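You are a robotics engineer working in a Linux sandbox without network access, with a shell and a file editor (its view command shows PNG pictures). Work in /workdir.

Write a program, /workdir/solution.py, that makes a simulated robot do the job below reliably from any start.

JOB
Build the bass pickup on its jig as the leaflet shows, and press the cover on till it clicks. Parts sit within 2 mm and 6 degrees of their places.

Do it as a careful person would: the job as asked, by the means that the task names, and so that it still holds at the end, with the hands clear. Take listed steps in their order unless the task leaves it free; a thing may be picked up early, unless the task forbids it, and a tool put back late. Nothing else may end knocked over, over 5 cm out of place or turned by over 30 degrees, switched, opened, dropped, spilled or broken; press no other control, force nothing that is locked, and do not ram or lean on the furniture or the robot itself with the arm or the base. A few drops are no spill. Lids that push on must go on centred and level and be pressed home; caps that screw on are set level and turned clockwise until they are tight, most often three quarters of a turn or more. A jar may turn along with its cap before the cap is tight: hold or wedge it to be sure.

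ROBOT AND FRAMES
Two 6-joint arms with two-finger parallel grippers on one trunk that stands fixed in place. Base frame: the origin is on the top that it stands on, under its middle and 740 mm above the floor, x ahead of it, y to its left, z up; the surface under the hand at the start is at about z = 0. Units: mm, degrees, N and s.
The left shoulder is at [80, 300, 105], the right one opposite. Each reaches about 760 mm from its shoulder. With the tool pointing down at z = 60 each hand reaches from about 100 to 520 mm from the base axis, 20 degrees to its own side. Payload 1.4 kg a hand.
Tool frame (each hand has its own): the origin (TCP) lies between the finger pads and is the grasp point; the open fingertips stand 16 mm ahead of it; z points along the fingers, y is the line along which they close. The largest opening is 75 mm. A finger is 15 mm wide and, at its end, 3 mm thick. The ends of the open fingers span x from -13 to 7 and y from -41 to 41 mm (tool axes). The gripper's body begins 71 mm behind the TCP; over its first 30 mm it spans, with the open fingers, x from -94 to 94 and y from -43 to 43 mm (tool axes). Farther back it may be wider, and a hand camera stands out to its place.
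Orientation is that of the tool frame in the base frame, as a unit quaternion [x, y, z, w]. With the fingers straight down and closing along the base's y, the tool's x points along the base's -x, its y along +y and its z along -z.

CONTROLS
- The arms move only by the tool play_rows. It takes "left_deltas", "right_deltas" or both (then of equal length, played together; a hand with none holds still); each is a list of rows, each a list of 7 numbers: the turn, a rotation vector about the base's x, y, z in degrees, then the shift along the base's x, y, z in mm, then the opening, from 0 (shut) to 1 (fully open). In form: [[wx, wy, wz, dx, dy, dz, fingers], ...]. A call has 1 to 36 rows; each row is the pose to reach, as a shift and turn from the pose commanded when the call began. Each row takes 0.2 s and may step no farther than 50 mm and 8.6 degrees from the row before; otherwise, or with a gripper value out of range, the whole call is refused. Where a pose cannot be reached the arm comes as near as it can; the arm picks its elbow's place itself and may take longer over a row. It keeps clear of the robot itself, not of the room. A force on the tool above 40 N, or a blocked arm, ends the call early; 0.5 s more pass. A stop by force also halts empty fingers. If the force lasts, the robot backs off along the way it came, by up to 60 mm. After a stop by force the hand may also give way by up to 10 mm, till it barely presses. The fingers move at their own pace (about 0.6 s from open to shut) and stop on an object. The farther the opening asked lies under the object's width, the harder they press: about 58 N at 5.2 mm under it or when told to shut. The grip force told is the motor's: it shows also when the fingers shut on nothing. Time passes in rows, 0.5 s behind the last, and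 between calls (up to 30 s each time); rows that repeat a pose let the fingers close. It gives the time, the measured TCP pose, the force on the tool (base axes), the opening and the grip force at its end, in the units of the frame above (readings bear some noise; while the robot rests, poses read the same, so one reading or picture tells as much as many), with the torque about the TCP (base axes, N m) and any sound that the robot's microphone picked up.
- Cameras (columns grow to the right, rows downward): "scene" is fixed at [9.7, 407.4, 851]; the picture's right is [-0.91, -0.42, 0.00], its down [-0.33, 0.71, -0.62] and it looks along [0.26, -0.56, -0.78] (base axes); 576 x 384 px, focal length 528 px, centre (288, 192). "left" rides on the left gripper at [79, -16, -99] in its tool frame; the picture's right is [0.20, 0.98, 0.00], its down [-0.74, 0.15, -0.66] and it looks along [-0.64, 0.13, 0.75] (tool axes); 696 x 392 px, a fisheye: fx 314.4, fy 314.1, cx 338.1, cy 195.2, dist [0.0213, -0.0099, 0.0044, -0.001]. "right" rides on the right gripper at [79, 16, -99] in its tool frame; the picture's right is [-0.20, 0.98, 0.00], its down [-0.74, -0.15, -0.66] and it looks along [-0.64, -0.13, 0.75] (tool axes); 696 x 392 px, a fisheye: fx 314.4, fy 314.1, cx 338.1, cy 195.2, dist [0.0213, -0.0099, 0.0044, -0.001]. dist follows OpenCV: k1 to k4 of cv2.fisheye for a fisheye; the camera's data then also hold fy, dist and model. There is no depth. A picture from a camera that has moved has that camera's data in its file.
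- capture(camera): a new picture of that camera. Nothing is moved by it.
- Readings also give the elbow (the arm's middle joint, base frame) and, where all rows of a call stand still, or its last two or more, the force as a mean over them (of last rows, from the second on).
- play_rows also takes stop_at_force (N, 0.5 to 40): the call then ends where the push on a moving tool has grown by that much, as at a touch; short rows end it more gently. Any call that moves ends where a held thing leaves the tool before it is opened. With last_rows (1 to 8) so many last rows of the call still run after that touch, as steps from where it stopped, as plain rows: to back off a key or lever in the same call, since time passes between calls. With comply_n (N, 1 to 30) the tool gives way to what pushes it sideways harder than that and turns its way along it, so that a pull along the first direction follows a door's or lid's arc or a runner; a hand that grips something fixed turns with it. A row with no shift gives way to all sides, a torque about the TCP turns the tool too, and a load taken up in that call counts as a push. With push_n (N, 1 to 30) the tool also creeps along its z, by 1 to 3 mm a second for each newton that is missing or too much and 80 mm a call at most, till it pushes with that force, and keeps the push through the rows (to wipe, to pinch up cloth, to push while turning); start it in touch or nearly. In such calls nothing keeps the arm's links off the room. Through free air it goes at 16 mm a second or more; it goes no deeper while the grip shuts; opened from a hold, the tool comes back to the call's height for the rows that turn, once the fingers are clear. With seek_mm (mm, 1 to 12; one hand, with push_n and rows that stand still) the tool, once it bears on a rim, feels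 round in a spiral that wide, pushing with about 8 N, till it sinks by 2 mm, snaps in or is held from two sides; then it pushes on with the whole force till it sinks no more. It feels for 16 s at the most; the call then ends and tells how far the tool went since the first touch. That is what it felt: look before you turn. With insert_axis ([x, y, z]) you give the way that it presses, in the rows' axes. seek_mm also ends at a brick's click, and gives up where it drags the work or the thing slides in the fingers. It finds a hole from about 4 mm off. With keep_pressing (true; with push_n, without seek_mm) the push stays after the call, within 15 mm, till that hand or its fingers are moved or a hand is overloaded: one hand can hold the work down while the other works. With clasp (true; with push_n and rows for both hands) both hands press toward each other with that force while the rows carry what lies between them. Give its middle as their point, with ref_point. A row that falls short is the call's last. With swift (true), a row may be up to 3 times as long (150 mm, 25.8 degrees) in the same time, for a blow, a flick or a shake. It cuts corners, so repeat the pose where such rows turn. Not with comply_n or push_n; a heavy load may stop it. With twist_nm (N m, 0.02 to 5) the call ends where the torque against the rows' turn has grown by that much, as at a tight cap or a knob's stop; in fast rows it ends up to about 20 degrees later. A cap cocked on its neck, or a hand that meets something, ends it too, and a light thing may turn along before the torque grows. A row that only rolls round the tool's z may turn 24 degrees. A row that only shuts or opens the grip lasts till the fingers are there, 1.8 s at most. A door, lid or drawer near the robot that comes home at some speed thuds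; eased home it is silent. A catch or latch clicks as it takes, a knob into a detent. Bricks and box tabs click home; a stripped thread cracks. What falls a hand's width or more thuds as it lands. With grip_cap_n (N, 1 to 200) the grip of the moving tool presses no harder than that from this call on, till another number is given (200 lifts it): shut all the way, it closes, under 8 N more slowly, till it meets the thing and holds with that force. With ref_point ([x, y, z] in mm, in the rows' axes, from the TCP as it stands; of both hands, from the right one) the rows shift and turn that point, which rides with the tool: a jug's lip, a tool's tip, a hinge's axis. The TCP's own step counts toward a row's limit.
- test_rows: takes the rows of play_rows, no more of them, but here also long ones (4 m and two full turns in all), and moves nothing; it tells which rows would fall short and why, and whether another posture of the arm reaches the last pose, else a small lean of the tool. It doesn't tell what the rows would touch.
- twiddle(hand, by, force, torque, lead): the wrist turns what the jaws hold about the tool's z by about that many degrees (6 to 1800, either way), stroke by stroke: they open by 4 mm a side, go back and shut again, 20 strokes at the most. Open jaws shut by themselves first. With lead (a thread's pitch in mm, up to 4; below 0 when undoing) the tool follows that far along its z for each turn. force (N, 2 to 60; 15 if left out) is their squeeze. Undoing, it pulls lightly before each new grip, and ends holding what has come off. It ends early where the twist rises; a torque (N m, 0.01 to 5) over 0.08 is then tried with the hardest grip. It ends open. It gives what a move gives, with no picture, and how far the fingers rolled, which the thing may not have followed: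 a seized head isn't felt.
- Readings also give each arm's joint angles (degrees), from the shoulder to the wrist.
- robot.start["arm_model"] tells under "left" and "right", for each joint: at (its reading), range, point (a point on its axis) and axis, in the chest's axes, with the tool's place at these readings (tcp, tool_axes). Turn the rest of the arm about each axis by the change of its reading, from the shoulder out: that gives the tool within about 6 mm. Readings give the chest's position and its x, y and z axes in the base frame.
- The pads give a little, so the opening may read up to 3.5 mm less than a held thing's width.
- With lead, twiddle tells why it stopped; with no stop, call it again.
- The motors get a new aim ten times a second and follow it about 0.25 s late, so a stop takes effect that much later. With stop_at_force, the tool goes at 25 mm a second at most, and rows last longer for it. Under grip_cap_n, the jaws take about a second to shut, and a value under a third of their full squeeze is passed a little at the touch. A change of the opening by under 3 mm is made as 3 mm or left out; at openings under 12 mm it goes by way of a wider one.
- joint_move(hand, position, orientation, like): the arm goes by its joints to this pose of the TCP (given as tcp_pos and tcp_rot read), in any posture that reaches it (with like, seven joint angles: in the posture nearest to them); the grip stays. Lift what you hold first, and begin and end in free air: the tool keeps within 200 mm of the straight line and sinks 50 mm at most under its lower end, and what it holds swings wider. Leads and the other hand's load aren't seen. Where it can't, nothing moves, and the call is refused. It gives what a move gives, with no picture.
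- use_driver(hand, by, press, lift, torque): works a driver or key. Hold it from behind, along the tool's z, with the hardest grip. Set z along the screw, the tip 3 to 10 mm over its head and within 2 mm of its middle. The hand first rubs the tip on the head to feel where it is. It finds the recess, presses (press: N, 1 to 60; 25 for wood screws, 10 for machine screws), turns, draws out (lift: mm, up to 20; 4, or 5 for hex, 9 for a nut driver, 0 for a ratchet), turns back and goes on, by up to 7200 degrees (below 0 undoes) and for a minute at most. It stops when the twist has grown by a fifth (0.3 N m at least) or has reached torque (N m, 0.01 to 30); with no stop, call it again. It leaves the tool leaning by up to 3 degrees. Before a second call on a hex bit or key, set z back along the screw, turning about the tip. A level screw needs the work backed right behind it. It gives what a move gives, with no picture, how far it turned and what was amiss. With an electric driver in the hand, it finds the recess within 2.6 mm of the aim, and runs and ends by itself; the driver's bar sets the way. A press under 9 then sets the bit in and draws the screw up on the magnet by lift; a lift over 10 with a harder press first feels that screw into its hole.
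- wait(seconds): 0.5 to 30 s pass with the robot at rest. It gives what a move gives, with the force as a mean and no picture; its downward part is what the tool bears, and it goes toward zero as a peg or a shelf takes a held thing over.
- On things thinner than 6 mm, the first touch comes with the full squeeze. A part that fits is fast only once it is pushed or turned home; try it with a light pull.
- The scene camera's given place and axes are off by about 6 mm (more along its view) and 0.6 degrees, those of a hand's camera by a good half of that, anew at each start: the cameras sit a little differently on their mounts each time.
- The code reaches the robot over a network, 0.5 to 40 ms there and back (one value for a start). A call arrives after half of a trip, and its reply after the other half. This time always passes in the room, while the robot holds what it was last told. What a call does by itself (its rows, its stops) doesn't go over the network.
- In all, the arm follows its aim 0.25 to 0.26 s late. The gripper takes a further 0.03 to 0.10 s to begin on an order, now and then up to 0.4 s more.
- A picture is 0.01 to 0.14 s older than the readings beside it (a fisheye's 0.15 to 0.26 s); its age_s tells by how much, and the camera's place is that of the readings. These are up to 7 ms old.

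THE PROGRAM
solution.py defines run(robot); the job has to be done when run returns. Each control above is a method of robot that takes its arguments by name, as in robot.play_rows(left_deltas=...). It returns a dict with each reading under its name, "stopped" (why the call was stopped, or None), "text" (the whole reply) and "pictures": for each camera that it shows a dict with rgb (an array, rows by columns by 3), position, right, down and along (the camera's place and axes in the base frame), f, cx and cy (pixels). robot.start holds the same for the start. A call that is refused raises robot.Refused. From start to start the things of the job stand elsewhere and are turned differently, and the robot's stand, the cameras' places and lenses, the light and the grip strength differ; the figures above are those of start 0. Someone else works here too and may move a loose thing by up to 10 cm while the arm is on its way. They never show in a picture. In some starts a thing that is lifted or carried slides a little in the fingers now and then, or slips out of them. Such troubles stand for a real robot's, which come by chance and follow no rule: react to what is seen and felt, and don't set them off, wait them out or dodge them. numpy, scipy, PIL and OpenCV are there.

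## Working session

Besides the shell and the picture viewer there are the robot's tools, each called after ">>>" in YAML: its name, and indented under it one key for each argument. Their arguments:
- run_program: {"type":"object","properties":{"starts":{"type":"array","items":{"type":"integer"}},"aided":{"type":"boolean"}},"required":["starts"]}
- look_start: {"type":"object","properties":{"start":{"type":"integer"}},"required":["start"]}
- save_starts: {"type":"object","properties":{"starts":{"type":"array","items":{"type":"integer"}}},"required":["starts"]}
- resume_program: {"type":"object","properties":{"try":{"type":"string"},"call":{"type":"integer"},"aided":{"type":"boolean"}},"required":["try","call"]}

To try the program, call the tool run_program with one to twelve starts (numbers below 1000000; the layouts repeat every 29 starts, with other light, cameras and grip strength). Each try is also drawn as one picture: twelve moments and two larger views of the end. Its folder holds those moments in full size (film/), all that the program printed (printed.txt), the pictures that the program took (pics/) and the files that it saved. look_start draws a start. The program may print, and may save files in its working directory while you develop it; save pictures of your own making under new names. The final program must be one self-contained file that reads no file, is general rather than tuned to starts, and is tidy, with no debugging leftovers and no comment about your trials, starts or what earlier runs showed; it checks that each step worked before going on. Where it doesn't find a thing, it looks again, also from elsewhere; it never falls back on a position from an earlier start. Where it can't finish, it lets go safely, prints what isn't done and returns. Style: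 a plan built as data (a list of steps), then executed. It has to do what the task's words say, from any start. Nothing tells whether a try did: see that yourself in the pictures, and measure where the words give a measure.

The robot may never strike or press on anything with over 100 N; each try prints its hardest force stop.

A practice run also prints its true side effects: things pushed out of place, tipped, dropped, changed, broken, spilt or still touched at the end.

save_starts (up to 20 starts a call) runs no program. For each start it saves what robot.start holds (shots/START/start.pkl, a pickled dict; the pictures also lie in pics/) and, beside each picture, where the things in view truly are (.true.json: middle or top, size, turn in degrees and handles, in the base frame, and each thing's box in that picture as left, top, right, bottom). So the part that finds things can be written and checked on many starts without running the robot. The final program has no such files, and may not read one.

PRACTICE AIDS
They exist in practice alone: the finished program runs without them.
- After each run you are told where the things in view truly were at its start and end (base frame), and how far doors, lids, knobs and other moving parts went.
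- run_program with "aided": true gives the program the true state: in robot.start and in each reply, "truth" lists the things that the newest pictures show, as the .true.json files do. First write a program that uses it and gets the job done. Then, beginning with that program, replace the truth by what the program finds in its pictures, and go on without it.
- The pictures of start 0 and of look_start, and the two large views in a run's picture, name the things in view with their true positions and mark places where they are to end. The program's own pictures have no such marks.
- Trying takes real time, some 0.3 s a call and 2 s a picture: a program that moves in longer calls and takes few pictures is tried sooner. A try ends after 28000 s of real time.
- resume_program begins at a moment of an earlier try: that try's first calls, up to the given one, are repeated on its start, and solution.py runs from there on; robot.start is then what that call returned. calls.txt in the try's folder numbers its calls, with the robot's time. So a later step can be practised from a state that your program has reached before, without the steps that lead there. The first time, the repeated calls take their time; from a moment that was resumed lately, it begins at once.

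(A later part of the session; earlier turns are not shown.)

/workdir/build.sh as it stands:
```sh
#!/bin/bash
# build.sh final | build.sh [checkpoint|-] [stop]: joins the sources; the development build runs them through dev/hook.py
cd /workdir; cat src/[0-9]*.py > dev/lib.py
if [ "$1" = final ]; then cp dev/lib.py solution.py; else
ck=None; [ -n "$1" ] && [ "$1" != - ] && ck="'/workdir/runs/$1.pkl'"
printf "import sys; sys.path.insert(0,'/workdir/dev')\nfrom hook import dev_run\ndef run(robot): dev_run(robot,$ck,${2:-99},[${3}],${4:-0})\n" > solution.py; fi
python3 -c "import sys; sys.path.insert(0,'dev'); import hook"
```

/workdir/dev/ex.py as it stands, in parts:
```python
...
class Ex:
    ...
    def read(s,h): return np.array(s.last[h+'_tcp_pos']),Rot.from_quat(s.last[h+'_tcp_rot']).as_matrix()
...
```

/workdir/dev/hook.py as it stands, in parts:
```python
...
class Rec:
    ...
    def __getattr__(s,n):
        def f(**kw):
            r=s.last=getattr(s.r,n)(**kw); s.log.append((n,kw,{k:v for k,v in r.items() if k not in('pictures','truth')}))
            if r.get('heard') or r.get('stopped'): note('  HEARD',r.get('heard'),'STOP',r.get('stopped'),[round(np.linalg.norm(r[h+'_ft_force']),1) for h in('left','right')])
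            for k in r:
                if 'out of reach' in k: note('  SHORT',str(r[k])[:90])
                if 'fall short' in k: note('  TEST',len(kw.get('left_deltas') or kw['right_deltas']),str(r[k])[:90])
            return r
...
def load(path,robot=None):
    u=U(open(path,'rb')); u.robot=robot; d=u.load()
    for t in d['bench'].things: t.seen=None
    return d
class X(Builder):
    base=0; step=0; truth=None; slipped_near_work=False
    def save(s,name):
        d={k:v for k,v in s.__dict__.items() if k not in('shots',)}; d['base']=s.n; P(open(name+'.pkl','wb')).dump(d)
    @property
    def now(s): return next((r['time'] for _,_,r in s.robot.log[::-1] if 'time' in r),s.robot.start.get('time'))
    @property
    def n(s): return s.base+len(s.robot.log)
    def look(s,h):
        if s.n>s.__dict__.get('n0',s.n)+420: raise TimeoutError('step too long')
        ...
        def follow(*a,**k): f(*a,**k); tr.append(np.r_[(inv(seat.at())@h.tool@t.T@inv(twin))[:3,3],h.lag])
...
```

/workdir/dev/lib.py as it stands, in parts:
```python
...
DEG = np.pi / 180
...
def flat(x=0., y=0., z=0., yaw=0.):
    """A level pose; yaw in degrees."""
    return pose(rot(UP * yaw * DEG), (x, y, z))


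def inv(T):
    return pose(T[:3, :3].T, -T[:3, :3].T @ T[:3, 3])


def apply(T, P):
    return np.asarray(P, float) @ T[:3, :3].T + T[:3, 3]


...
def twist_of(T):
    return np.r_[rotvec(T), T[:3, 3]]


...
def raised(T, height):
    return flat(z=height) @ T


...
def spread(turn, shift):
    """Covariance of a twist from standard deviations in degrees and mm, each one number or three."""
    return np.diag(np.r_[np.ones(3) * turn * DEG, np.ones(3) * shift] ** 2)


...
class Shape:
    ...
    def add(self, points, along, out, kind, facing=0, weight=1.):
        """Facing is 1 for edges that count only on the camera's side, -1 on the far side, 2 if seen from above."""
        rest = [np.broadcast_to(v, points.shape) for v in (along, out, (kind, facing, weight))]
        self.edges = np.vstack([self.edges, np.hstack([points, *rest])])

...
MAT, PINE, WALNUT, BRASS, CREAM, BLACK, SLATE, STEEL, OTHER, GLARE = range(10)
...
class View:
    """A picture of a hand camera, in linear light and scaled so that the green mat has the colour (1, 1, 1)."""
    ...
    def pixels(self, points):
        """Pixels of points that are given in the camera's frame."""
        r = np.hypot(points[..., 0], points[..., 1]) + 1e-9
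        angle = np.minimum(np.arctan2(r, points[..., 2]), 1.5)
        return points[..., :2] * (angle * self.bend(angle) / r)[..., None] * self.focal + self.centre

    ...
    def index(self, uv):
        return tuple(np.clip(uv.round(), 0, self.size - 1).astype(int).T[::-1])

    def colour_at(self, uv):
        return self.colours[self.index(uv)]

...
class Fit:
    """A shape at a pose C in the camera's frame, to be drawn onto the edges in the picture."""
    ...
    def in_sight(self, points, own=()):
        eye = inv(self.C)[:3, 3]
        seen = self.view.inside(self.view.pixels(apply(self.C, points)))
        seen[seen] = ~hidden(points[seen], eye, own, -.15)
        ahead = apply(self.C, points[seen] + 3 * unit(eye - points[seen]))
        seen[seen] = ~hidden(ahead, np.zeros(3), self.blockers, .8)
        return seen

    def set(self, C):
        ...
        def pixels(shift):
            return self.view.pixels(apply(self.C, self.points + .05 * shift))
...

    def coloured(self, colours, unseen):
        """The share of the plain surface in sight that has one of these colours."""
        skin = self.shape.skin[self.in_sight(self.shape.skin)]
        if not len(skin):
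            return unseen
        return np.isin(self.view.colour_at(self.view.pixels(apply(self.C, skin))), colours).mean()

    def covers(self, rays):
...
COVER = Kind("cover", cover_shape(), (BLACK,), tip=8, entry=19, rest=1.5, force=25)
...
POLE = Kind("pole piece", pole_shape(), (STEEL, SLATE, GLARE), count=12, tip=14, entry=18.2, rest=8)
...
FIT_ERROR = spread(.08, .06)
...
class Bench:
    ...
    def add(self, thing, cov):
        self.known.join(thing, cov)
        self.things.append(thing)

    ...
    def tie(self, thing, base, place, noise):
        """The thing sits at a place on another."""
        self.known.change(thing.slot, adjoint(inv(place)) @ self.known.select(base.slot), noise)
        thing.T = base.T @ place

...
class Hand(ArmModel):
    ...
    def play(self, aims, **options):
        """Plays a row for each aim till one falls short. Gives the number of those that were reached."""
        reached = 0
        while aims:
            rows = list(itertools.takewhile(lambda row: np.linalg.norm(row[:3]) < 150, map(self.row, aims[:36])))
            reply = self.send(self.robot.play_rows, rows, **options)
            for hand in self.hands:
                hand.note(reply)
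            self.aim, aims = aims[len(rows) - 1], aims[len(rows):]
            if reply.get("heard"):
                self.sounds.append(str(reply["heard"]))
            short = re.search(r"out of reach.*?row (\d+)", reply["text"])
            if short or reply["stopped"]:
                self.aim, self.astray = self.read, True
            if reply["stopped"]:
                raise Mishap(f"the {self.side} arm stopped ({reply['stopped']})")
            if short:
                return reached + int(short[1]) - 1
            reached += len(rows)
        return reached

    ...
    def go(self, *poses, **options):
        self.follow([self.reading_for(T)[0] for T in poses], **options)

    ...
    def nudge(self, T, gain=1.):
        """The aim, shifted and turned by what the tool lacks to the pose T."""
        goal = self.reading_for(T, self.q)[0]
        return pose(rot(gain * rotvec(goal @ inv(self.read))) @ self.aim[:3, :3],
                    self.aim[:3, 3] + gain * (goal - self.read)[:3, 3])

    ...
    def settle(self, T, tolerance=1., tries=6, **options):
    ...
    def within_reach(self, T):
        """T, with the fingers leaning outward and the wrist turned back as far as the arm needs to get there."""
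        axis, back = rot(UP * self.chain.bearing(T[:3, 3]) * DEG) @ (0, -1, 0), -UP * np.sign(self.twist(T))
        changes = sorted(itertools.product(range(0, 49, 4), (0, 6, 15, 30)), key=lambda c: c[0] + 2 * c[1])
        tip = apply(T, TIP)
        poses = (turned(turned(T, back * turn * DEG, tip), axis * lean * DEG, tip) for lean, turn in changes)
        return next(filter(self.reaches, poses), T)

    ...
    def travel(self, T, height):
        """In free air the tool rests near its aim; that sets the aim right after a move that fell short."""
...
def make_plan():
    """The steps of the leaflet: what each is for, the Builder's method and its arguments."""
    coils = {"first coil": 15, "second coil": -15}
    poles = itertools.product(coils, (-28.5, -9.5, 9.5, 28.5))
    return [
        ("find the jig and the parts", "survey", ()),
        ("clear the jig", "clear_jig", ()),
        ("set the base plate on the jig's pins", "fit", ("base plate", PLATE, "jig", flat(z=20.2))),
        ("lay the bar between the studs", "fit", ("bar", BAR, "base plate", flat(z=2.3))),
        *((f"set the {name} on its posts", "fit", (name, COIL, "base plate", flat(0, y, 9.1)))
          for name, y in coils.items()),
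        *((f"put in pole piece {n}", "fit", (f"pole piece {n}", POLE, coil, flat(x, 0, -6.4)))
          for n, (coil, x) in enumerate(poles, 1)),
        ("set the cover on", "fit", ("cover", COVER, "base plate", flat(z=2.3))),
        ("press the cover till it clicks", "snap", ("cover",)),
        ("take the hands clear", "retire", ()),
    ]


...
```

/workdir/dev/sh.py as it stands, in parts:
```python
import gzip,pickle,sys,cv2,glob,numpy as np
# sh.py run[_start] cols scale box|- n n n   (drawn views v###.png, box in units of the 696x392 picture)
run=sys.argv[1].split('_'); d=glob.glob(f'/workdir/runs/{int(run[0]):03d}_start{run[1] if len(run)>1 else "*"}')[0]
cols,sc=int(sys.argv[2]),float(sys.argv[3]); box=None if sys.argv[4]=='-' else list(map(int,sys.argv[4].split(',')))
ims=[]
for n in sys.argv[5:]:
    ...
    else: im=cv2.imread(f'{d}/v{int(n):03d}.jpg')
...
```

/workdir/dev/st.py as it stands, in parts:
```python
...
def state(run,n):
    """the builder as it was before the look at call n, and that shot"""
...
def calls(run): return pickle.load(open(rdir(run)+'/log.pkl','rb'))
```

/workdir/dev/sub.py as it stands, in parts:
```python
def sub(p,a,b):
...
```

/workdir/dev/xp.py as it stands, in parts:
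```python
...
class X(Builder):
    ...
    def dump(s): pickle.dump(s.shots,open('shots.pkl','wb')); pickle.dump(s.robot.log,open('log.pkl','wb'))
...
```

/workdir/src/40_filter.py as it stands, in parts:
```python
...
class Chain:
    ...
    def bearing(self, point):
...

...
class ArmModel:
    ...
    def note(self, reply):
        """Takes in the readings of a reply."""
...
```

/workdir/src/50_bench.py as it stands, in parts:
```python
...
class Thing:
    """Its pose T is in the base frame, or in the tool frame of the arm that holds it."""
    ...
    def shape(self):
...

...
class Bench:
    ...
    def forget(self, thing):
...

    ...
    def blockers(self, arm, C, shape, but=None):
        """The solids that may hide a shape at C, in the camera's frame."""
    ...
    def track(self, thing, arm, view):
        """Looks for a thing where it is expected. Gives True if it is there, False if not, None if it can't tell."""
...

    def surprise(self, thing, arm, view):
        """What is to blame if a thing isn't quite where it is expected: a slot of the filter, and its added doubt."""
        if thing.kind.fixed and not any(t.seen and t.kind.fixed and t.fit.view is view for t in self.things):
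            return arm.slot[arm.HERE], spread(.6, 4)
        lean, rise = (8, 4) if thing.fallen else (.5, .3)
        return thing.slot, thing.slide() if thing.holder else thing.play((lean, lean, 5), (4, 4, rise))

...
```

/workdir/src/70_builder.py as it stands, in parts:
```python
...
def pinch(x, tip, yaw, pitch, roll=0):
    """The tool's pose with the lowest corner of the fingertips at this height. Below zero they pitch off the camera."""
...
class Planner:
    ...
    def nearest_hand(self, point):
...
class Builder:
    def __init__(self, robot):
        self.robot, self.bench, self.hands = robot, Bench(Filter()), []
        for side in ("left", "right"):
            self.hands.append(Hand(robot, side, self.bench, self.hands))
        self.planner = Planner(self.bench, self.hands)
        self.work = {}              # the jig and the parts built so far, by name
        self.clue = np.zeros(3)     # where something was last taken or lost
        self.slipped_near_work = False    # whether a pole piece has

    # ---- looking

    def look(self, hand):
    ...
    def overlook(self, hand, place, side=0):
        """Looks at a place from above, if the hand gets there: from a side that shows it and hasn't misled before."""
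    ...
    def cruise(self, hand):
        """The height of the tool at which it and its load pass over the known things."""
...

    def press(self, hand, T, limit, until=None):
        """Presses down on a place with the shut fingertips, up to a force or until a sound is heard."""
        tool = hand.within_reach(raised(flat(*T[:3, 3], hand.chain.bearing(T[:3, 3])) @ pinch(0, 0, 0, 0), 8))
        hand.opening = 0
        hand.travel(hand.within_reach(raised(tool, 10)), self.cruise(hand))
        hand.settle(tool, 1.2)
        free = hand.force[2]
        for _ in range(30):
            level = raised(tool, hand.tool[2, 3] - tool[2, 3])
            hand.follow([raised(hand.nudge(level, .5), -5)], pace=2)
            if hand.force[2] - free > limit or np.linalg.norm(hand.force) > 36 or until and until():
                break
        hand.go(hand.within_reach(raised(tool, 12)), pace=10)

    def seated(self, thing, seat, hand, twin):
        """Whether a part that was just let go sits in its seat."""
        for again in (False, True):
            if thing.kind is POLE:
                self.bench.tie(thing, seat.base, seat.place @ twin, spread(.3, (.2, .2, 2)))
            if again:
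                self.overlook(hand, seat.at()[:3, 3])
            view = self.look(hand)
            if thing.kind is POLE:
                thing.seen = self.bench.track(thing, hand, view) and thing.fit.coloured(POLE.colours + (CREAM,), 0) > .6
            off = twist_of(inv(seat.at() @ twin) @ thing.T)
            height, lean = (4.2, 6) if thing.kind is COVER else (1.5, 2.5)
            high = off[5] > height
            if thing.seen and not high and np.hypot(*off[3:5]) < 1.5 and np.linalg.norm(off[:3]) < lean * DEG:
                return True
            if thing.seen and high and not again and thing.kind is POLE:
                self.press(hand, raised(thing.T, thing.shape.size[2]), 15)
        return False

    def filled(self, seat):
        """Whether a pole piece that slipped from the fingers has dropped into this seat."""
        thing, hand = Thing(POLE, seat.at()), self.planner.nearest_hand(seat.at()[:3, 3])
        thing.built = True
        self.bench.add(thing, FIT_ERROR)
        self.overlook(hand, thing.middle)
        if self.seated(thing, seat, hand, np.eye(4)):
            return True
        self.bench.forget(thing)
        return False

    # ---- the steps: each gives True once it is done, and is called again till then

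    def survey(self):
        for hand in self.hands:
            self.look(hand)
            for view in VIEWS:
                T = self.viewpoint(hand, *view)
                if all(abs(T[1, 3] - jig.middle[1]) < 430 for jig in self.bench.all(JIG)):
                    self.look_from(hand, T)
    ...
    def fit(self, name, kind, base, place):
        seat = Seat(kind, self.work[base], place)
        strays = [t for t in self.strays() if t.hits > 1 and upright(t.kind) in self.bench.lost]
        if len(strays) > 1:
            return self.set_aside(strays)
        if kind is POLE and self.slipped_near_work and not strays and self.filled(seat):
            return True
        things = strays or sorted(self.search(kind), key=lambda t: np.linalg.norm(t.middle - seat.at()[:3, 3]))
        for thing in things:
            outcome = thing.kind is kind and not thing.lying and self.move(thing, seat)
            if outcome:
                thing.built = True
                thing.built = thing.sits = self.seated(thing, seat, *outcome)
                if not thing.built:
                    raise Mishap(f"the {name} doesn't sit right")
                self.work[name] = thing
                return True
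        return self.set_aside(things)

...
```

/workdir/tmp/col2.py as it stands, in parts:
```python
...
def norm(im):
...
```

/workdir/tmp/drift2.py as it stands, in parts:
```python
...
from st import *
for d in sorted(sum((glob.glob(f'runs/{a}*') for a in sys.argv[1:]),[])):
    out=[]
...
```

```bash
cd /workdir; python3 dev/rep.py 33; grep -v "TEST" runs/033_start126/dev.txt | awk '$1>=215 && $1<=400' | cut -c1-190
```

```text
033_start117  [38] [38] baR163t9+ baR420+ coR338+ coR133+ [189] poR200+ poR193+ poR297+ poR263+ poR425+ poR424+ poR251+ poR305+ [490] coR494+ snap@11.8 DONE 540c 649s
033_start122  [36] poL313~ [67] baL330+ baL264~ baL296+ coR289+ coR323+ [251] poR333+ poL301+ poL259+ poL258+ poR300+ poL301+ poR373+ poR417+ [553] coR472+ snap@12.5 DONE 608c 752s
033_start123  [38] poR285~ [76] baR409t9 <80 base plate isn't where it was.> baR474+ baL378+ coR230+ coR370+ [232] poR269+ poR236+ poR297+ poR177+ poR409+ poR458+ poR449+ poR328+ [542] coL382+ snap@12.8 DONE 595c 738s
033_start124  [36] poL191~ [70] baL209t16+ baL269+ coL381+ coL228+ [224] poL299+ poL170+ poL140+ poL192+ poL157+ poL294+ poL219^+ poL395+ [519] coL319+ snap@17.5 DONE 571c 714s
033_start125  [40] poL342~ poL304~ [113] baL432+ baL269+ coL453+ coR389 <240 coil isn't where it was.> coL512 <263 left arm stopped held thing left tool; comma> coR478+ [312] poL299+ poL301+ poR301+ poR230+ poR309+ poR439+ poR401+ poR122^+ [649] coL398+ snap@19.4 DONE 710c 859s
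033_start126  [40] poR314~ [73] baL189t5+ baL336+ coR317+ coR434+ [225] poR443+ poR291+ poL322 <346 pole piece 3 doesn't sit right.> poL436 <365 fingers have missed pole piece.> poL290 <487 pole piece doesn't go in.>~ poR418 <618 pole piece doesn't go in.>~ poL338 723c 869s
033_start127  [36] [36] baL179+ baL308~ baL304+ coL418+ coR452+ [231] poL378+ poL401+ poL368+ poL219+ poL230+ poL171+ poL249+ poL315t91~ poL264+ [593] coL402+ snap@11.3 DONE 654c 795s
033_start128  [30] poL268 <34 pole piece isn't where it was.> [37] baL260t17 <56 left arm stopped held thing left tool; comma> baL259t18+ baL353+ coL364+ coL414+ [223] poL296+ poL180+ poL184+ poL146+ poL384+ poL170+ poL420+ poL536+ [524] coL436+ snap@12.2 DONE 572c 725s
033_start129  [38] [38] baL386t10+ baL297+ coL424+ coR361 <165 coil isn't where it was.> coL503+ [218] poL251+ poL239+ poL344+ poL224+ poL303+ poL212+ poL408+ poL479+ [527] coL155+ snap@12.9 DONE 577c 693s
033_start130  [38] poR385~ [73] baR238t7+ baL327+ coR184+ coR518+ [233] poR301+ poR409+ poR307+ poL445+ poR349+ poR309+ poR397+ poR59~ poR301+ [637] coL194+ snap@11.9 DONE 693c 843s
033_start134  [38] poR381~ [73] baL216t9+ baL328~ <126 left arm stopped held thing left tool; comma> faR454t7~ <155 right arm stopped held thing left tool; comm> faL313t12~ baR369+ coR342+ coR175+ [381] poR305+ poR357+ poR274+ poR306+ poR495+ poR288+ poR321+ poR119+ [676] coR475 <688 something is in way of right hand.> coR455+ snap@16.7 DONE 748c 896s
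033_start136  [36] poL200~ [70] baL242+ baL277~ baL301+ coL393+ coL418+ [292] poL254+ poL92^ <355 fingers don't get round pole piece.> poL93+ poL296+ poL143+ poL308+ poL108+ poL183+ poL235+ [637] coL325+ snap@17.4 DONE 686c 829s
221   lower [0 0] -0.6,-0.2,12.3/1 -0.2,0.3,11.1/1 0.7,-1.4,8.4/0 0.2,-0.7,8.1/0 -0.0,-0.5,8.2/1 -0.3,-0.2,6.5/0 -0.4,0.3,5.1/3 -0.4,0.5,2.1/3 -0.5,0.5,-0.1/4 -0.3,0.7,-0.5/8 -0.3,0.7,-0.9/1
225   look r 0.3s ji91 st94 po96 po96 ba99 co96 co92 po96 po91 po92
225   SEATED True 0.92 [-0.4  0.5 -0.5  0.2  0.3 -0. ] [([313.0, -50.0, 35.0], 90.0, 0)]
225 STEP 6 fit ('pole piece 1',) t281.6
227 TAKE pole piece [411. -30.  11.] t0 right r443 grip [ 0.  0. 30.] [ 0.  0. 38.] 22.5
229   look r 0.4s co100 ji95 st95 co100 po93 po98 po94
241   look r 0.4s co91 ji94 st86 co94 po96 po92 po93
244   look r 0.4s co99 ji96 st94 co100 *po100 po92 po91
244   held w 8.2 [-0.7 -0.2 -0.8 -0.3 -0.   2.4]
245 PUT pole piece on coil
247   look r 0.3s co100 ji89 st99 po98 po96 ba98 co100 co100 *po90 po96 po98
252   lower [0 0] -0.2,-0.2,28.4/1 -0.0,-0.2,26.5/1 1.3,-0.4,25.0/2 0.7,0.2,23.3/3 F 0.9
253   look r 0.4s ji91 st97 po96 po96 ba100 co100 co97 *po90 po93 po98 po71 +pole@289,14,19
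260   lower [0 0] 0.2,0.1,20.0/2 0.1,0.2,19.2/3 -0.1,0.5,17.0/2 -0.3,0.3,13.8/2 0.4,-0.3,11.0/3 -0.1,0.3,6.7/2 0.3,-0.2,3.5/3 F 1.6
264   look r 0.4s ji91 st97 po96 po96 ba100 co100 co100 po96 po96 -pole@289,14,19
264   SEATED True 0.94 [-0.1  0.1  0.  -0.1 -0.1 -0. ] [([343.0, -78.0, 34.0], 148.0, 0)]
264 STEP 7 fit ('pole piece 2',) t321.6
266 TAKE pole piece [251. -80.  11.] t0 right r291 grip [ 0.  0. 30.] [ 0.  0. 51.] 22.5
268   look r 0.3s ji90 st89 po96 po98 ba48? ra100 co100 co98 po96 po98 po92 po87
276   look r 0.3s ji79 st98 po100 po98 ba71 ra100 co96 po100 po98 po100 po91
279   look r 0.3s ji93 st100 po96 po98 ba83 ra100 po98 po98 po100 *po76
279   held w 8.2 [ 0.1  0.3  1.2 -0.1 -0.3 -0.1]
280 PUT pole piece on coil
282   look r 0.4s co98 ji89 st98 po96 po96 ba100 co100 co100 po98 po98 *po93
285   lower [0 0] -0.4,-0.5,26.4/3 -0.8,-0.3,22.9/2 F -0.6
286   look r 0.5s ji88 st97 po97 po96 ba92 co100 co100 po96 po98 *po100 po93 +pole@297,29,13t90
297   lower [0 0] -0.8,-0.8,20.8/2 -0.8,-0.9,18.9/2 -0.7,-0.7,18.6/2 -0.2,-0.0,18.0/1 0.0,-0.4,16.8/1 0.2,-0.2,13.9/2 -0.3,0.1,9.8/1 -0.5,0.2,5.8/1 0.2,0.2,5.3/4 0.5,-0.1,5.6/8 0.4,-0.1,5.4/
301   look r 0.4s ji94 st96 po97 po96 ba95 co100 co100 po96 po96 po83
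301   SEATED True 0.84 [-0.  -0.1 -0.   0.1 -0.1 -0. ] [([343.0, -60.0, 34.0], -141.0, 0)]
301 STEP 8 fit ('pole piece 3',) t359.5
304 TAKE pole piece [214.  18.  11.] t0 left r322 grip [ 0.  0. 30.] [  0.   0. -60.] 22.5
306   look l 0.6s co96 ji97 st96 po79 po82 ba53? co98 po69
315   look l 0.6s co93 ji95 st98 po85 po91 ba96 po98 po79 po71 +pole@299,41,36
320   look l 0.5s co94 ji94 st99 *po62 po89 po98 po77 -pole@299,41,35
320   held w 8.0 [-0.1  0.1 -0.1  0.2  0.1  1.9]
321 PUT pole piece on coil
323   look l 0.3s ji88 st96 *po70 po93 ba98 co99 co99 po96 po94 po88
328   lower [0 0] -1.2,-0.7,27.8/0 -0.9,-1.8,26.0/1 -0.1,-1.5,24.5/2 1.7,-0.4,20.6/1 F 2.3
329   look l 0.3s ji82 st97 *po85 po96 ba97 co95 co100 po96 po95 po100
338   lower [0 0] 2.3,-1.8,20.9/2 1.9,-1.0,18.7/1 1.4,-0.7,18.7/2 0.4,-0.2,18.7/2 0.3,-0.4,17.7/2 0.1,0.9,13.8/0 -0.1,0.9,10.3/-0 -0.2,0.8,5.9/-1 -0.3,0.7,4.7/1 F 1.2
342   look l 0.3s ji85 st99 po96 ba96 co100 co99 po96 po94 po100
345   look l 0.3s co95 ji89 ba93 ra100 co96 co100 po92 po98 po96
346   look l 0.3s co96 ji89 ba93 ra100 co97 co100 po96 po98 po96
346   NOT SEATED None 0.5 [ 0. -0. -0.  0.  0.  0.] [([343.0, -41.0, 34.0], 124.0, 0)]
346 PRINT Trying again: the pole piece 3 doesn't sit right.
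346 RECOVER t415.2
349   look l 0.6s co95 ji90 po100 ba91 ra100 co99 co100 po91 po98 po98
351 TAKE pole piece [341. -33.  34.] t0 left r436 grip [ 3.  0. 31.] [ -16.   -0. -179.] 22.5
353   look l 0.5s ji96 po89 ba88 co96 co85 po98 po96
363   look l 0.3s ji93 po85 ba73 ra94 co69 co99 po98
365 PRINT Trying again: the fingers have missed the pole piece.
365 RECOVER t435.3
368   look l 0.5s co96 ji89 ba91 ra100 co92 co99 po86 po96 po96
370 TAKE pole piece [238.  71.  11.] t0 left r290 grip [ 0.  0. 30.] [  0.   0. -49.] 22.5
372   look l 0.6s co96 ji82 st100 po83 ba43? ra96 co97 co100 po96 po68
382   look l 0.5s co93 st98 po80 ra95 po96 po44?
385   look l 0.3s co97 st98 *po54 ra95 po98
385   held w 8.2 [-0.5  0.7  0.5  0.1  0.   1. ]
386 PUT pole piece on coil
388   look l 0.4s ji91 st98 *po60 ba98 co99 co100 po100 po100 po92
392   lower [0 0] -1.2,-1.9,26.0/1 -0.1,-1.0,24.3/2 -0.6,-1.4,22.7/3 F 2.8
393   look l 0.5s ji83 st97 *po86 ba94 co100 co100 po96 po96 po100
400   lower [0 0] 0.5,-1.2,21.7/4 0.6,-1.3,21.8/5 0.2,-1.2,21.8/7 0.3,-1.1,21.5/8 -0.2,-0.5,21.5/10 -0.1,-0.5,21.3/11 -0.1,-0.5,21.3/12 F 4.7
```

```bash
cd /workdir; python3 dev/sh.py 33_126 2 2.0 190,70,320,220 r342 342 r346 346
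```

```text
(no output)
```

View /workdir/tmp/a.png

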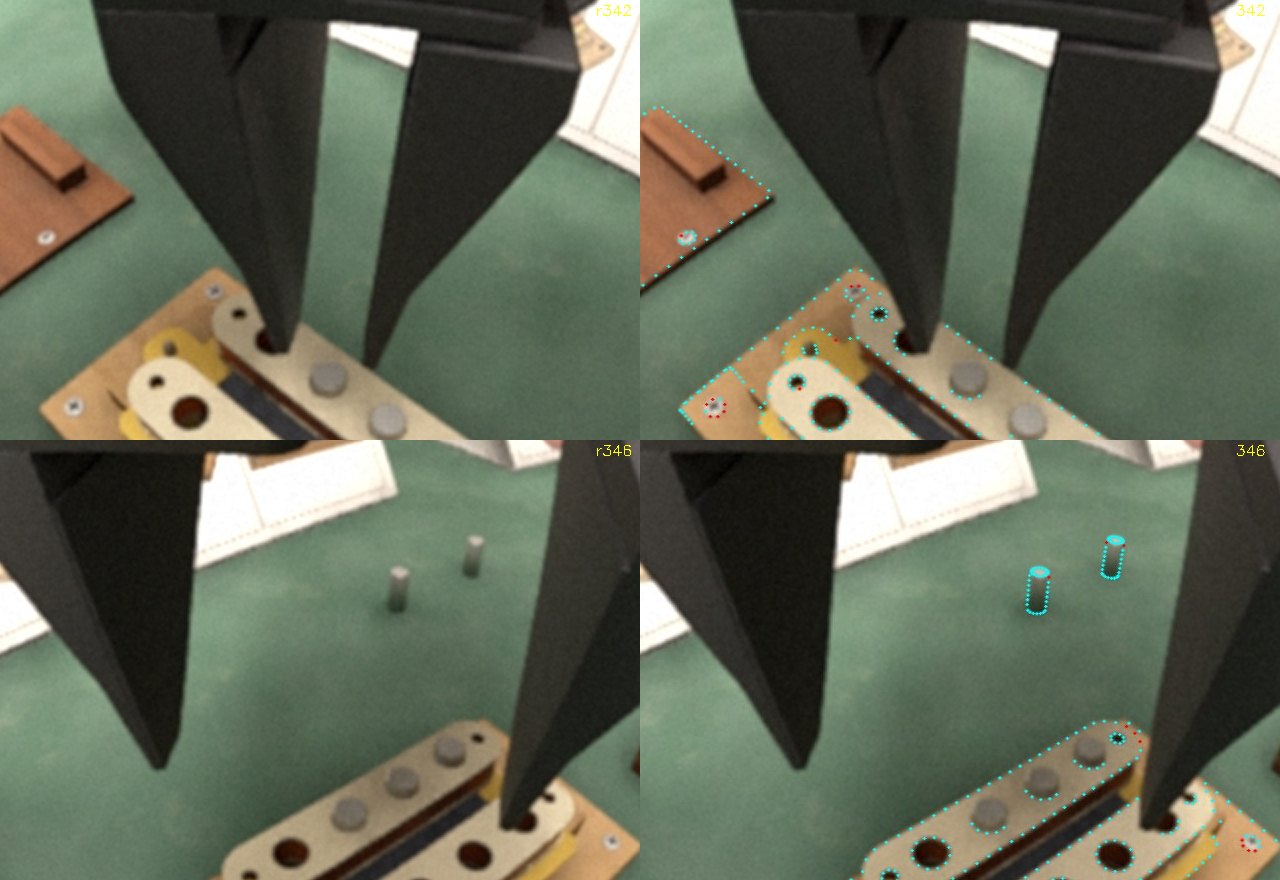

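```bash
cd /workdir; cat > tmp/plug.py <<'E'
import sys,re; sys.path.insert(0,'dev')
from st import *
np.set_printoptions(precision=2,suppress=True,linewidth=200)
import itertools
seats=list(itertools.product(('first coil','second coil'),(-28.5,-9.5,9.5,28.5)))
out=[]
for d in sorted(sum((glob.glob(f'runs/{a}*') for a in sys.argv[2:]),[])):
    run=d[5:].replace('_start','_'); step=0
    for l in open(d+'/dev.txt'):
        w=l.split()
        if w[1]=='STEP': step=int(w[2])
        if w[1]=='SEATED' and 6<=step<=13:
            n=int(w[0]); b,s=state(run,n); h=s['hand']; v=View(s['pic'])
            for i,(c,x) in enumerate(seats):
                t=Thing(POLE,b.work[c].T@flat(x,0,-6.4)); C=inv(h.camera)@t.T
                me=[o for o in b.bench.all(POLE) if np.linalg.norm(o.middle-t.middle)<8]
                f=Fit(v,t.shape,C,b.bench.blockers(h,C,t.shape,me[0] if me else None))
                sk=t.shape.skin[f.in_sight(t.shape.skin)]
                if len(sk)==0: continue
                uv=v.pixels(apply(C,sk)); L=np.median(v.light[v.index(uv)].mean(1))
                out.append((run,n,i,i<=step-6,i==step-6,len(sk),f.coloured(POLE.colours+(CREAM,),0),L,float(w[3]) if w[3]!='None' else 0))
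pickle.dump(out,open(sys.argv[1],'wb'))
E
(python3 tmp/plug.py tmp/p1.pkl 029 031 & python3 tmp/plug.py tmp/p2.pkl 032 033; wait); python3 - <<'E'
import pickle,numpy as np
np.set_printoptions(precision=2,suppress=True,linewidth=200)
o=pickle.load(open('/workdir/tmp/p1.pkl','rb'))+pickle.load(open('/workdir/tmp/p2.pkl','rb'))
for name,sel in(('empty',lambda r:not r[3]),('full',lambda r:r[3]),('current',lambda r:r[4])):
    R=[r for r in o if sel(r)]; print(name,len(R),'coloured>.6:',sum(r[6]>.6 for r in R),'L',np.percentile([r[7] for r in R],[0,.5,2,50,98,99.5,100]))
print('share of current',np.percentile([r[8] for r in o if r[4]],[0,1,3,10,50]))
print([r[:3]+(r[5],round(r[7],2)) for r in o if not r[3] and r[6]>.6][:12]); print([r[:3]+(r[5],round(r[7],2)) for r in o if r[3] and r[6]<.6][:12])
E
```

```text
empty 936 coloured>.6: 19 L [0.   0.   0.01 0.09 0.62 1.25 1.93]
full 1301 coloured>.6: 1301 L [0.15 0.61 0.88 2.48 6.06 6.62 9.11]
current 306 coloured>.6: 306 L [0.15 0.55 0.71 1.75 3.15 5.08 6.  ]
share of current [0.67 0.73 0.78 0.84 0.95]
[('029_26', 358, 4, 4, np.float32(0.01)), ('029_27', 473, 7, 1, np.float32(0.0)), ('029_30', 225, 5, 4, np.float32(0.03)), ('029_30', 262, 6, 4, np.float32(0.0)), ('029_30', 304, 6, 4, np.float32(0.0)), ('029_30', 304, 7, 4, np.float32(0.0)), ('029_35', 318, 4, 4, np.float32(0.0)), ('029_35', 318, 5, 4, np.float32(0.0)), ('029_35', 318, 7, 4, np.float32(0.01)), ('032_118', 288, 5, 4, np.float32(0.0)), ('032_118', 325, 4, 4, np.float32(0.01)), ('032_120', 352, 3, 3, np.float32(0.01))]
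[]
```

```bash
cd /workdir; cat > tmp/l.py <<'E'
import sys,re; sys.path.insert(0,'dev')
from st import *
np.set_printoptions(precision=1,suppress=True,linewidth=200)
for d in sorted(glob.glob('runs/033*')):
    run=d[5:].replace('_start','_'); L=calls(run)
    c=[int(l.split()[0]) for l in open(d+'/dev.txt') if ' STEP 15 ' in l]
    if not c: continue
    b=load(f'{d}/c{c[0]}.pkl'); top=b['work']['jig'].T[2,3]+20.2+2.3+21.7; tr=[]
    for name,kw,r in L[c[0]:]:
        if name!='play_rows': continue
        h=b['hands']['right_deltas' in kw]; h.note(r); z=apply(h.tool,TIP)[2]-top
        if z<4: tr.append(f"{z:.1f}/{h.force[2]:.0f}{'*' if r.get('heard') else ''}")
    print(run,*tr)
E
python3 tmp/l.py
```

```text
033_117 1.8/2 1.5/6 1.2/8 0.1/10*
033_122 1.1/2 1.0/4 0.8/7 0.8/6 0.3/9 -0.8/12*
033_123 1.2/3 0.7/6 0.6/9 0.2/12 -1.0/13*
033_124 1.4/1 0.9/6 0.6/11 -0.1/14 -1.3/17*
033_125 0.7/2 0.5/7 -0.1/6 -0.1/9 -0.4/12 -0.7/14 -1.4/14 -1.7/16 -2.6/19*
033_127 3.4/0 1.4/2 1.0/7 1.1/11 0.0/11*
033_128 1.5/2 1.2/6 1.0/12 -0.2/12*
033_129 1.6/2 1.0/6 0.7/11 -0.8/12*
033_130 2.2/1 0.4/4 0.3/6 0.0/7 -0.3/8 -1.5/12*
033_134 3.2/1 1.1/4 1.0/6 0.6/6 0.4/8 -0.2/10 -0.2/13 -0.6/13 -2.1/17*
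033_136 1.4/2 1.1/6 0.3/13 0.1/14 -0.7/17*
```

```bash
cd /workdir; python3 - <<'E'
import pickle
o=pickle.load(open('/workdir/tmp/p1.pkl','rb'))+pickle.load(open('/workdir/tmp/p2.pkl','rb'))
print('empty but coloured:',sorted(round(float(r[7]),2) for r in o if not r[3] and r[6]>.6)); print('darkest full:',sorted(round(float(r[7]),2) for r in o if r[3])[:8])
E
cat > tmp/e.py <<'E'
import sys; sys.path.insert(0,'/workdir/dev')
from sub import sub
sub('30','''    def coloured(self, colours, unseen):
        """The share of the plain surface in sight that has one of these colours."""
        skin = self.shape.skin[self.in_sight(self.shape.skin)]
        if not len(skin):
            return unseen
        return np.isin(self.view.colour_at(self.view.pixels(apply(self.C, skin))), colours).mean()
''','''    def coloured(self, colours, unseen, brightness=0):
        """The share of the plain surface in sight that has one of these colours and at least this brightness."""
        skin = self.shape.skin[self.in_sight(self.shape.skin)]
        if not len(skin):
            return unseen
        at = self.view.index(self.view.pixels(apply(self.C, skin)))
        return np.mean(np.isin(self.view.colours[at], colours) & (self.view.light[at].mean(1) >= brightness))
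''')
sub('50','''    def surprise(self, thing, arm, view):
''','''    def plugs(self, thing, arm, view):
        """Whether the picture shows the bright end of this pole piece, and not the dark of an empty hole."""
        C = inv(arm.camera) @ thing.T
        fit = Fit(view, thing.shape, C, self.blockers(arm, C, thing.shape, thing))
        return fit.coloured(POLE.colours + (CREAM,), 0, brightness=.1) > .6

    def surprise(self, thing, arm, view):
''')
s=open('/workdir/src/70_builder.py').read()
a,b=s.index('    def press(self'),s.index('    # ---- the steps: each')
s=s[:a]+'''    def press(self, hand, T, limit, until=None):
        """Presses on a place with the shut fingertips, up to a force or until a sound. Gives the height they got to."""
        tool = hand.within_reach(raised(flat(*T[:3, 3], hand.chain.bearing(T[:3, 3])) @ pinch(0, 0, 0, 0), 8))
        hand.opening = 0
        hand.travel(hand.within_reach(raised(tool, 10)), self.cruise(hand))
        hand.settle(tool, 1.2)
        free = hand.force[2]
        for _ in range(30):
            level = raised(tool, hand.tool[2, 3] - tool[2, 3])
            hand.follow([raised(hand.nudge(level, .5), -5)], pace=2)
            if hand.force[2] - free > limit or np.linalg.norm(hand.force) > 36 or until and until():
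                break
        height = (hand.tool - tool)[2, 3] + T[2, 3] + 8
        hand.go(hand.within_reach(raised(tool, 12)), pace=10)
        return height

    def seated(self, thing, seat, hand, twin):
        """Whether a part that was just let go sits in its seat."""
        if thing.kind is POLE:
            return self.sunk(thing, seat, hand)
        height, lean = (4.2, 6) if thing.kind is COVER else (1.5, 2.5)
        for side in range(3):
            if side:
                self.overlook(hand, seat.at()[:3, 3], side - 1)
            self.look(hand)
            off = twist_of(inv(seat.at() @ twin) @ thing.T)
            if thing.seen and off[5] < height and np.hypot(*off[3:5]) < 1.5 and np.linalg.norm(off[:3]) < lean * DEG:
                return True
        return False

    def sunk(self, thing, seat, hand):
        """Whether a pole piece fills its hole. One that stands high, or is too faint to measure, is pressed and felt."""
        length = POLE.shape.size[2]
        for side in range(2):
            self.bench.tie(thing, seat.base, seat.place, spread(.3, (.2, .2, 2)))
            if side:
                self.overlook(hand, seat.at()[:3, 3], side)
            view = self.look(hand)
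            measured = self.bench.track(thing, hand, view)
            if self.bench.plugs(thing, hand, view):
                if measured and (thing.T - seat.at())[2, 3] < 1.5:
                    return True
                if -3.7 < self.press(hand, raised(thing.T, length), 12) - seat.at(length)[2, 3] < 1:
                    self.bench.tie(thing, seat.base, seat.place, spread(.3, .3))
                    return True
        self.bench.forget(thing)
        return False

    def filled(self, seat):
        """Whether a pole piece has got into this seat unnoticed."""
        thing, hand = Thing(POLE, seat.at()), self.planner.nearest_hand(seat.at()[:3, 3])
        self.overlook(hand, thing.middle)
        thing.built = True
        self.bench.add(thing, FIT_ERROR)
        return self.sunk(thing, seat, hand)

'''+s[b:]
open('/workdir/src/70_builder.py','w').write(s)
sub('70','''        if kind is POLE and self.slipped_near_work and not strays and self.filled(seat):
            return True
''','''        if kind is POLE and (self.slipped_near_work or name in self.begun) and not strays and self.filled(seat):
            return True
        self.begun.add(name)
''')
sub('70','''        self.work = {}              # the jig and the parts built so far, by name
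        self.clue = np.zeros(3)     # where something was last taken or lost
        self.slipped_near_work = False    # whether a pole piece has
''','''        self.work = {}                    # the jig and the parts built so far, by name
        self.begun = set()                # the names of the parts that have been gone for
        self.clue = np.zeros(3)           # where something was last taken or lost
        self.slipped_near_work = False    # whether a pole piece has, and so may have dropped into a hole
''')
sub('/workdir/dev/hook.py',"base=0; step=0; truth=None; slipped_near_work=False","base=0; step=0; truth=None; slipped_near_work=False; begun=set()\n    def press(s,h,T,*a):\n        z=super().press(h,T,*a); note('  PRESSED',round(z,1),'aimed',round(T[2,3],1)); return z")
E
python3 tmp/e.py; ./build.sh - 99; awk 'length>120{print FILENAME":"FNR": "length}' src/*.py; awk '$1>=676 && $1<=700' runs/033_start134/dev.txt | cut -c1-170
```

```text
empty but coloured: [0.0, 0.0, 0.0, 0.0, 0.0, 0.0, 0.0, 0.0, 0.0, 0.0, 0.0, 0.01, 0.01, 0.01, 0.01, 0.01, 0.01, 0.01, 0.03]
darkest full: [0.15, 0.5, 0.51, 0.52, 0.52, 0.6, 0.6, 0.62]
src/70_builder.py:455: 121
676   look r 0.3s ji91 ba95 st95 co100 co100
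676   SEATED True 0.95 [ 0.1 -0.   0.5  0.   0.1  0. ] [([343.0, -22.0, 34.0], 141.0, 0)]
676 STEP 14 fit ('cover',) t821.2
678 TAKE cover [433.  -5.  11.] t0 right r475 grip [-3.  0. 25.] [  0. -10.   0.] 68.4
680   look r 1.4s co99 ji97 st100 co98
688 PRINT Trying again: something is in the way of the right hand.
688 RECOVER t834.2
691   look r 1.4s ji91 st97 co99 +cove@449,-65,11 -cove@433,-6,11
694   look r 2.5s ji97 ba75 st94 co100 co100 ra100 co78
696 TAKE cover [449. -64.  11.] t0 right r455 grip [ 0.  0. 24.] [0. 0. 0.] 68.4
698   look r 1.6s co97
```

```bash
cd /workdir && wc -l src/*.py && sed -n 330,560p src/70_builder.py
```

```text
  123 src/10_geometry.py
  209 src/20_shapes.py
  202 src/30_pictures.py
  189 src/40_filter.py
  492 src/50_bench.py
  181 src/60_hand.py
  597 src/70_builder.py
 1993 total
        if not self.holds(thing, hand):
            hand.grip(grasp.opening)
            self.bench.forget(thing)
            raise Mishap(f"the fingers have missed the {thing.kind.name}")
        self.bench.attach(thing, hand)
        hand.go(hand.within_reach(raised(hand.tool, 25)), pace=8)
        self.inspect(thing, hand)

    def inspect(self, thing, hand):
        """Makes sure that the thing is still in the fingers, and sees how it lies there."""
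        if not self.holds(thing, hand):
            raise Mishap(f"the {thing.kind.name} has slipped out")
        self.look(hand)

    def lower(self, thing, seat, twin, aside, till, free_lag):
        """Lowers the held thing in line with its seat, down to a height or till it bears. Gives the height reached."""
        hand = thing.holder
        for step in range(40):
            height = (inv(seat.at()) @ hand.tool @ thing.T @ inv(twin))[2, 3]
            if height < till or hand.lag > free_lag + 8:
                break
            if height > seat.entry - 1:
                goal = seat.at(height, aside) @ twin @ inv(thing.T)
                astray = hand.miss(goal, thing.shape.size[0] / 2 + 15) > .6 + .03 * step
                down = 2.5 if height > seat.entry + 5 else .3 if astray and height < seat.entry + 2.5 else 1.5
                hand.follow([raised(hand.nudge(goal, .6), -down)], pace=2)
            else:
                hand.follow([raised(hand.aim, -3.5)], pace=1.5)
        return height

    def put(self, thing, seat, twin):
        """Carries the held thing to the seat, lowers it in and lets go."""
        def tool(height, aside=(0, 0)):
            return seat.at(height, aside) @ twin @ inv(thing.T)
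        hand = thing.holder
        hand.travel(hand.within_reach(tool(seat.entry + 19)), self.cruise(hand))
        self.inspect(thing, hand)
        for aside in np.array([(0, 0), (0, 0), (1, 0), (-1, 0), (0, 1), (0, -1)]):
            hand.follow([hand.nudge(hand.within_reach(tool(seat.entry + 10, aside)))], pace=5)
            if seat.base:
                self.lower(thing, seat, twin, aside, seat.entry + 6, hand.lag)
                self.inspect(thing, hand)
            free_lag = hand.lag
            height = self.lower(thing, seat, twin, aside, seat.rest - 3, free_lag)
            if seat.base and thing.kind is not POLE and (height > seat.rest + 1.5 or thing.kind is BAR):
                hand.wiggle(3.5)
                height = self.lower(thing, seat, twin, aside, seat.rest - 3, free_lag + 2)
            if height < seat.rest + 2.5 or not seat.base:
                break
            if thing.kind is POLE and abs(height - seat.entry) < 4:
                self.bench.touch(thing, seat.base, seat.entry - height)
            hand.go(hand.within_reach(tool(seat.entry + 16)), pace=5)
        else:
            raise Mishap(f"the {thing.kind.name} doesn't go in")
        hand.follow([raised(hand.aim, 6)])
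        hand.grip(min(thing.breadth(thing.T) + 6, OPEN))
        self.bench.detach(thing)
        self.clue = thing.middle
        hand.go(hand.within_reach(backed(hand.tool, thing.points[:, 2].max() - apply(hand.tool, TIP)[2] + 14)), pace=8)
        if not seat.base:
            if thing.kind is POLE or thing.fallen:
                self.bench.forget(thing)
            self.overlook(hand, self.clue)

    def set_aside(self, things):
        """Moves one of the things to a handy, free place."""
        if not any(self.move(t, seat) for t in things for seat in self.planner.resting_places(t, t.middle)):
            self.bench.forget(things[0])
            raise Mishap(f"no hand gets at the {things[0].kind.name}")

    def put_away(self, thing):
        for seat in self.planner.resting_places(thing, self.clue):
            twin = self.choose_twin(thing, seat)
            if twin is not None:
                return self.put(thing, seat, twin)
        raise Failure(f"there is no place for the {thing.kind.name}")

    def recover(self):
        """Empties the hands after a mishap, has a look at the place and finds what has fallen."""
        for hand in self.hands:
            thing = self.bench.held(hand)
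            if thing:
                self.clue = apply(hand.tool, thing.middle)
            if thing and self.holds(thing, hand):
                self.put_away(thing)
            elif thing:
                self.bench.forget(thing)
                kind = upright(thing.kind)
                self.clue = self.clue * (1, 1, 0) + 10 * UP
                self.slipped_near_work |= kind is POLE and np.linalg.norm(self.clue - self.work["jig"].middle) < 120
                self.search(kind, self.bench.all(kind, kind.fallen), wide=kind is not POLE)
            elif not hand.parked:
                self.overlook(hand, self.clue)

    def press(self, hand, T, limit, until=None):
        """Presses on a place with the shut fingertips, up to a force or until a sound. Gives the height they got to."""
        tool = hand.within_reach(raised(flat(*T[:3, 3], hand.chain.bearing(T[:3, 3])) @ pinch(0, 0, 0, 0), 8))
        hand.opening = 0
        hand.travel(hand.within_reach(raised(tool, 10)), self.cruise(hand))
        hand.settle(tool, 1.2)
        free = hand.force[2]
        for _ in range(30):
            level = raised(tool, hand.tool[2, 3] - tool[2, 3])
            hand.follow([raised(hand.nudge(level, .5), -5)], pace=2)
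            if hand.force[2] - free > limit or np.linalg.norm(hand.force) > 36 or until and until():
                break
        height = (hand.tool - tool)[2, 3] + T[2, 3] + 8
        hand.go(hand.within_reach(raised(tool, 12)), pace=10)
        return height

    def seated(self, thing, seat, hand, twin):
        """Whether a part that was just let go sits in its seat."""
        if thing.kind is POLE:
            return self.sunk(thing, seat, hand)
        height, lean = (4.2, 6) if thing.kind is COVER else (1.5, 2.5)
        for side in range(3):
            if side:
                self.overlook(hand, seat.at()[:3, 3], side - 1)
            self.look(hand)
            off = twist_of(inv(seat.at() @ twin) @ thing.T)
            if thing.seen and off[5] < height and np.hypot(*off[3:5]) < 1.5 and np.linalg.norm(off[:3]) < lean * DEG:
                return True
        return False

    def sunk(self, thing, seat, hand):
        """Whether a pole piece fills its hole. One that stands high, or is too faint to measure, is pressed and felt."""
        length = POLE.shape.size[2]
        for side in range(2):
            self.bench.tie(thing, seat.base, seat.place, spread(.3, (.2, .2, 2)))
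            if side:
                self.overlook(hand, seat.at()[:3, 3], side)
            view = self.look(hand)
            measured = self.bench.track(thing, hand, view)
            if self.bench.plugs(thing, hand, view):
                if measured and (thing.T - seat.at())[2, 3] < 1.5:
                    return True
                if -3.7 < self.press(hand, raised(thing.T, length), 12) - seat.at(length)[2, 3] < 1:
                    self.bench.tie(thing, seat.base, seat.place, spread(.3, .3))
                    return True
        self.bench.forget(thing)
        return False

    def filled(self, seat):
        """Whether a pole piece has got into this seat unnoticed."""
        thing, hand = Thing(POLE, seat.at()), self.planner.nearest_hand(seat.at()[:3, 3])
        self.overlook(hand, thing.middle)
        thing.built = True
        self.bench.add(thing, FIT_ERROR)
        return self.sunk(thing, seat, hand)

    # ---- the steps: each gives True once it is done, and is called again till then

    def survey(self):
        for hand in self.hands:
            self.look(hand)
            for view in VIEWS:
                T = self.viewpoint(hand, *view)
                if all(abs(T[1, 3] - jig.middle[1]) < 430 for jig in self.bench.all(JIG)):
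                    self.look_from(hand, T)
            self.park()
        self.bench.ground.find_walls(self.robot.start["left_tcp_pos"][0] + 20)
        self.work["jig"] = self.search(JIG)[0]
        return True

    def strays(self):
        """The loose things on the jig; a base plate comes last, as the others may lie on it."""
        jig = self.work["jig"].solids[:1]
        things = [t for t in self.bench.things if t.loose and gap(t.points * (1, 1, 0), jig) < 1]
        return sorted(things, key=lambda t: t.kind is PLATE)

    def clear_jig(self):
        return all(t.kind is PLATE for t in self.strays()) or self.set_aside(self.strays())

    def fit(self, name, kind, base, place):
        seat = Seat(kind, self.work[base], place)
        strays = [t for t in self.strays() if t.hits > 1 and upright(t.kind) in self.bench.lost]
        if len(strays) > 1:
            return self.set_aside(strays)
        if kind is POLE and (self.slipped_near_work or name in self.begun) and not strays and self.filled(seat):
            return True
        self.begun.add(name)
        things = strays or sorted(self.search(kind), key=lambda t: np.linalg.norm(t.middle - seat.at()[:3, 3]))
        for thing in things:
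            outcome = thing.kind is kind and not thing.lying and self.move(thing, seat)
            if outcome:
                thing.built = True
                thing.built = thing.sits = self.seated(thing, seat, *outcome)
                if not thing.built:
                    raise Mishap(f"the {name} doesn't sit right")
                self.work[name] = thing
                return True
        return self.set_aside(things)

    def snap(self, name):
        def heard():
            return any("snap" in sound or "click" in sound for sound in hand.sounds)
        cover = self.work[name]
        hand = self.planner.nearest_hand(cover.middle)
        self.park(but=hand)
        hand.travel(hand.within_reach(raised(hand.tool, 1)), HIGH if hand.parked else 0)
        hand.parked = False
        self.press(hand, raised(cover.T, cover.shape.size[2]), 40, heard)
        if not heard():
            raise Mishap("the cover doesn't click")
        return True

    def retire(self):
        self.park()
        return True

    def carry_out(self, action, arguments):
        troubled = False
        for _ in range(ATTEMPTS):
            try:
                if troubled:
                    self.recover()
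                troubled = False
                if getattr(self, action)(*arguments):
                    return
            except TROUBLES as trouble:
                troubled = True
                print(f"Trying again: {trouble}.")
        raise Failure("it didn't work in several attempts")

    def let_go(self):
        """Sets down what is held, in a free place or else right below the hand, and takes the hands away."""
        with contextlib.suppress(Failure, *TROUBLES):
            self.recover()
        for hand in self.hands:
            if thing := self.bench.held(hand):
                with contextlib.suppress(*TROUBLES):
```

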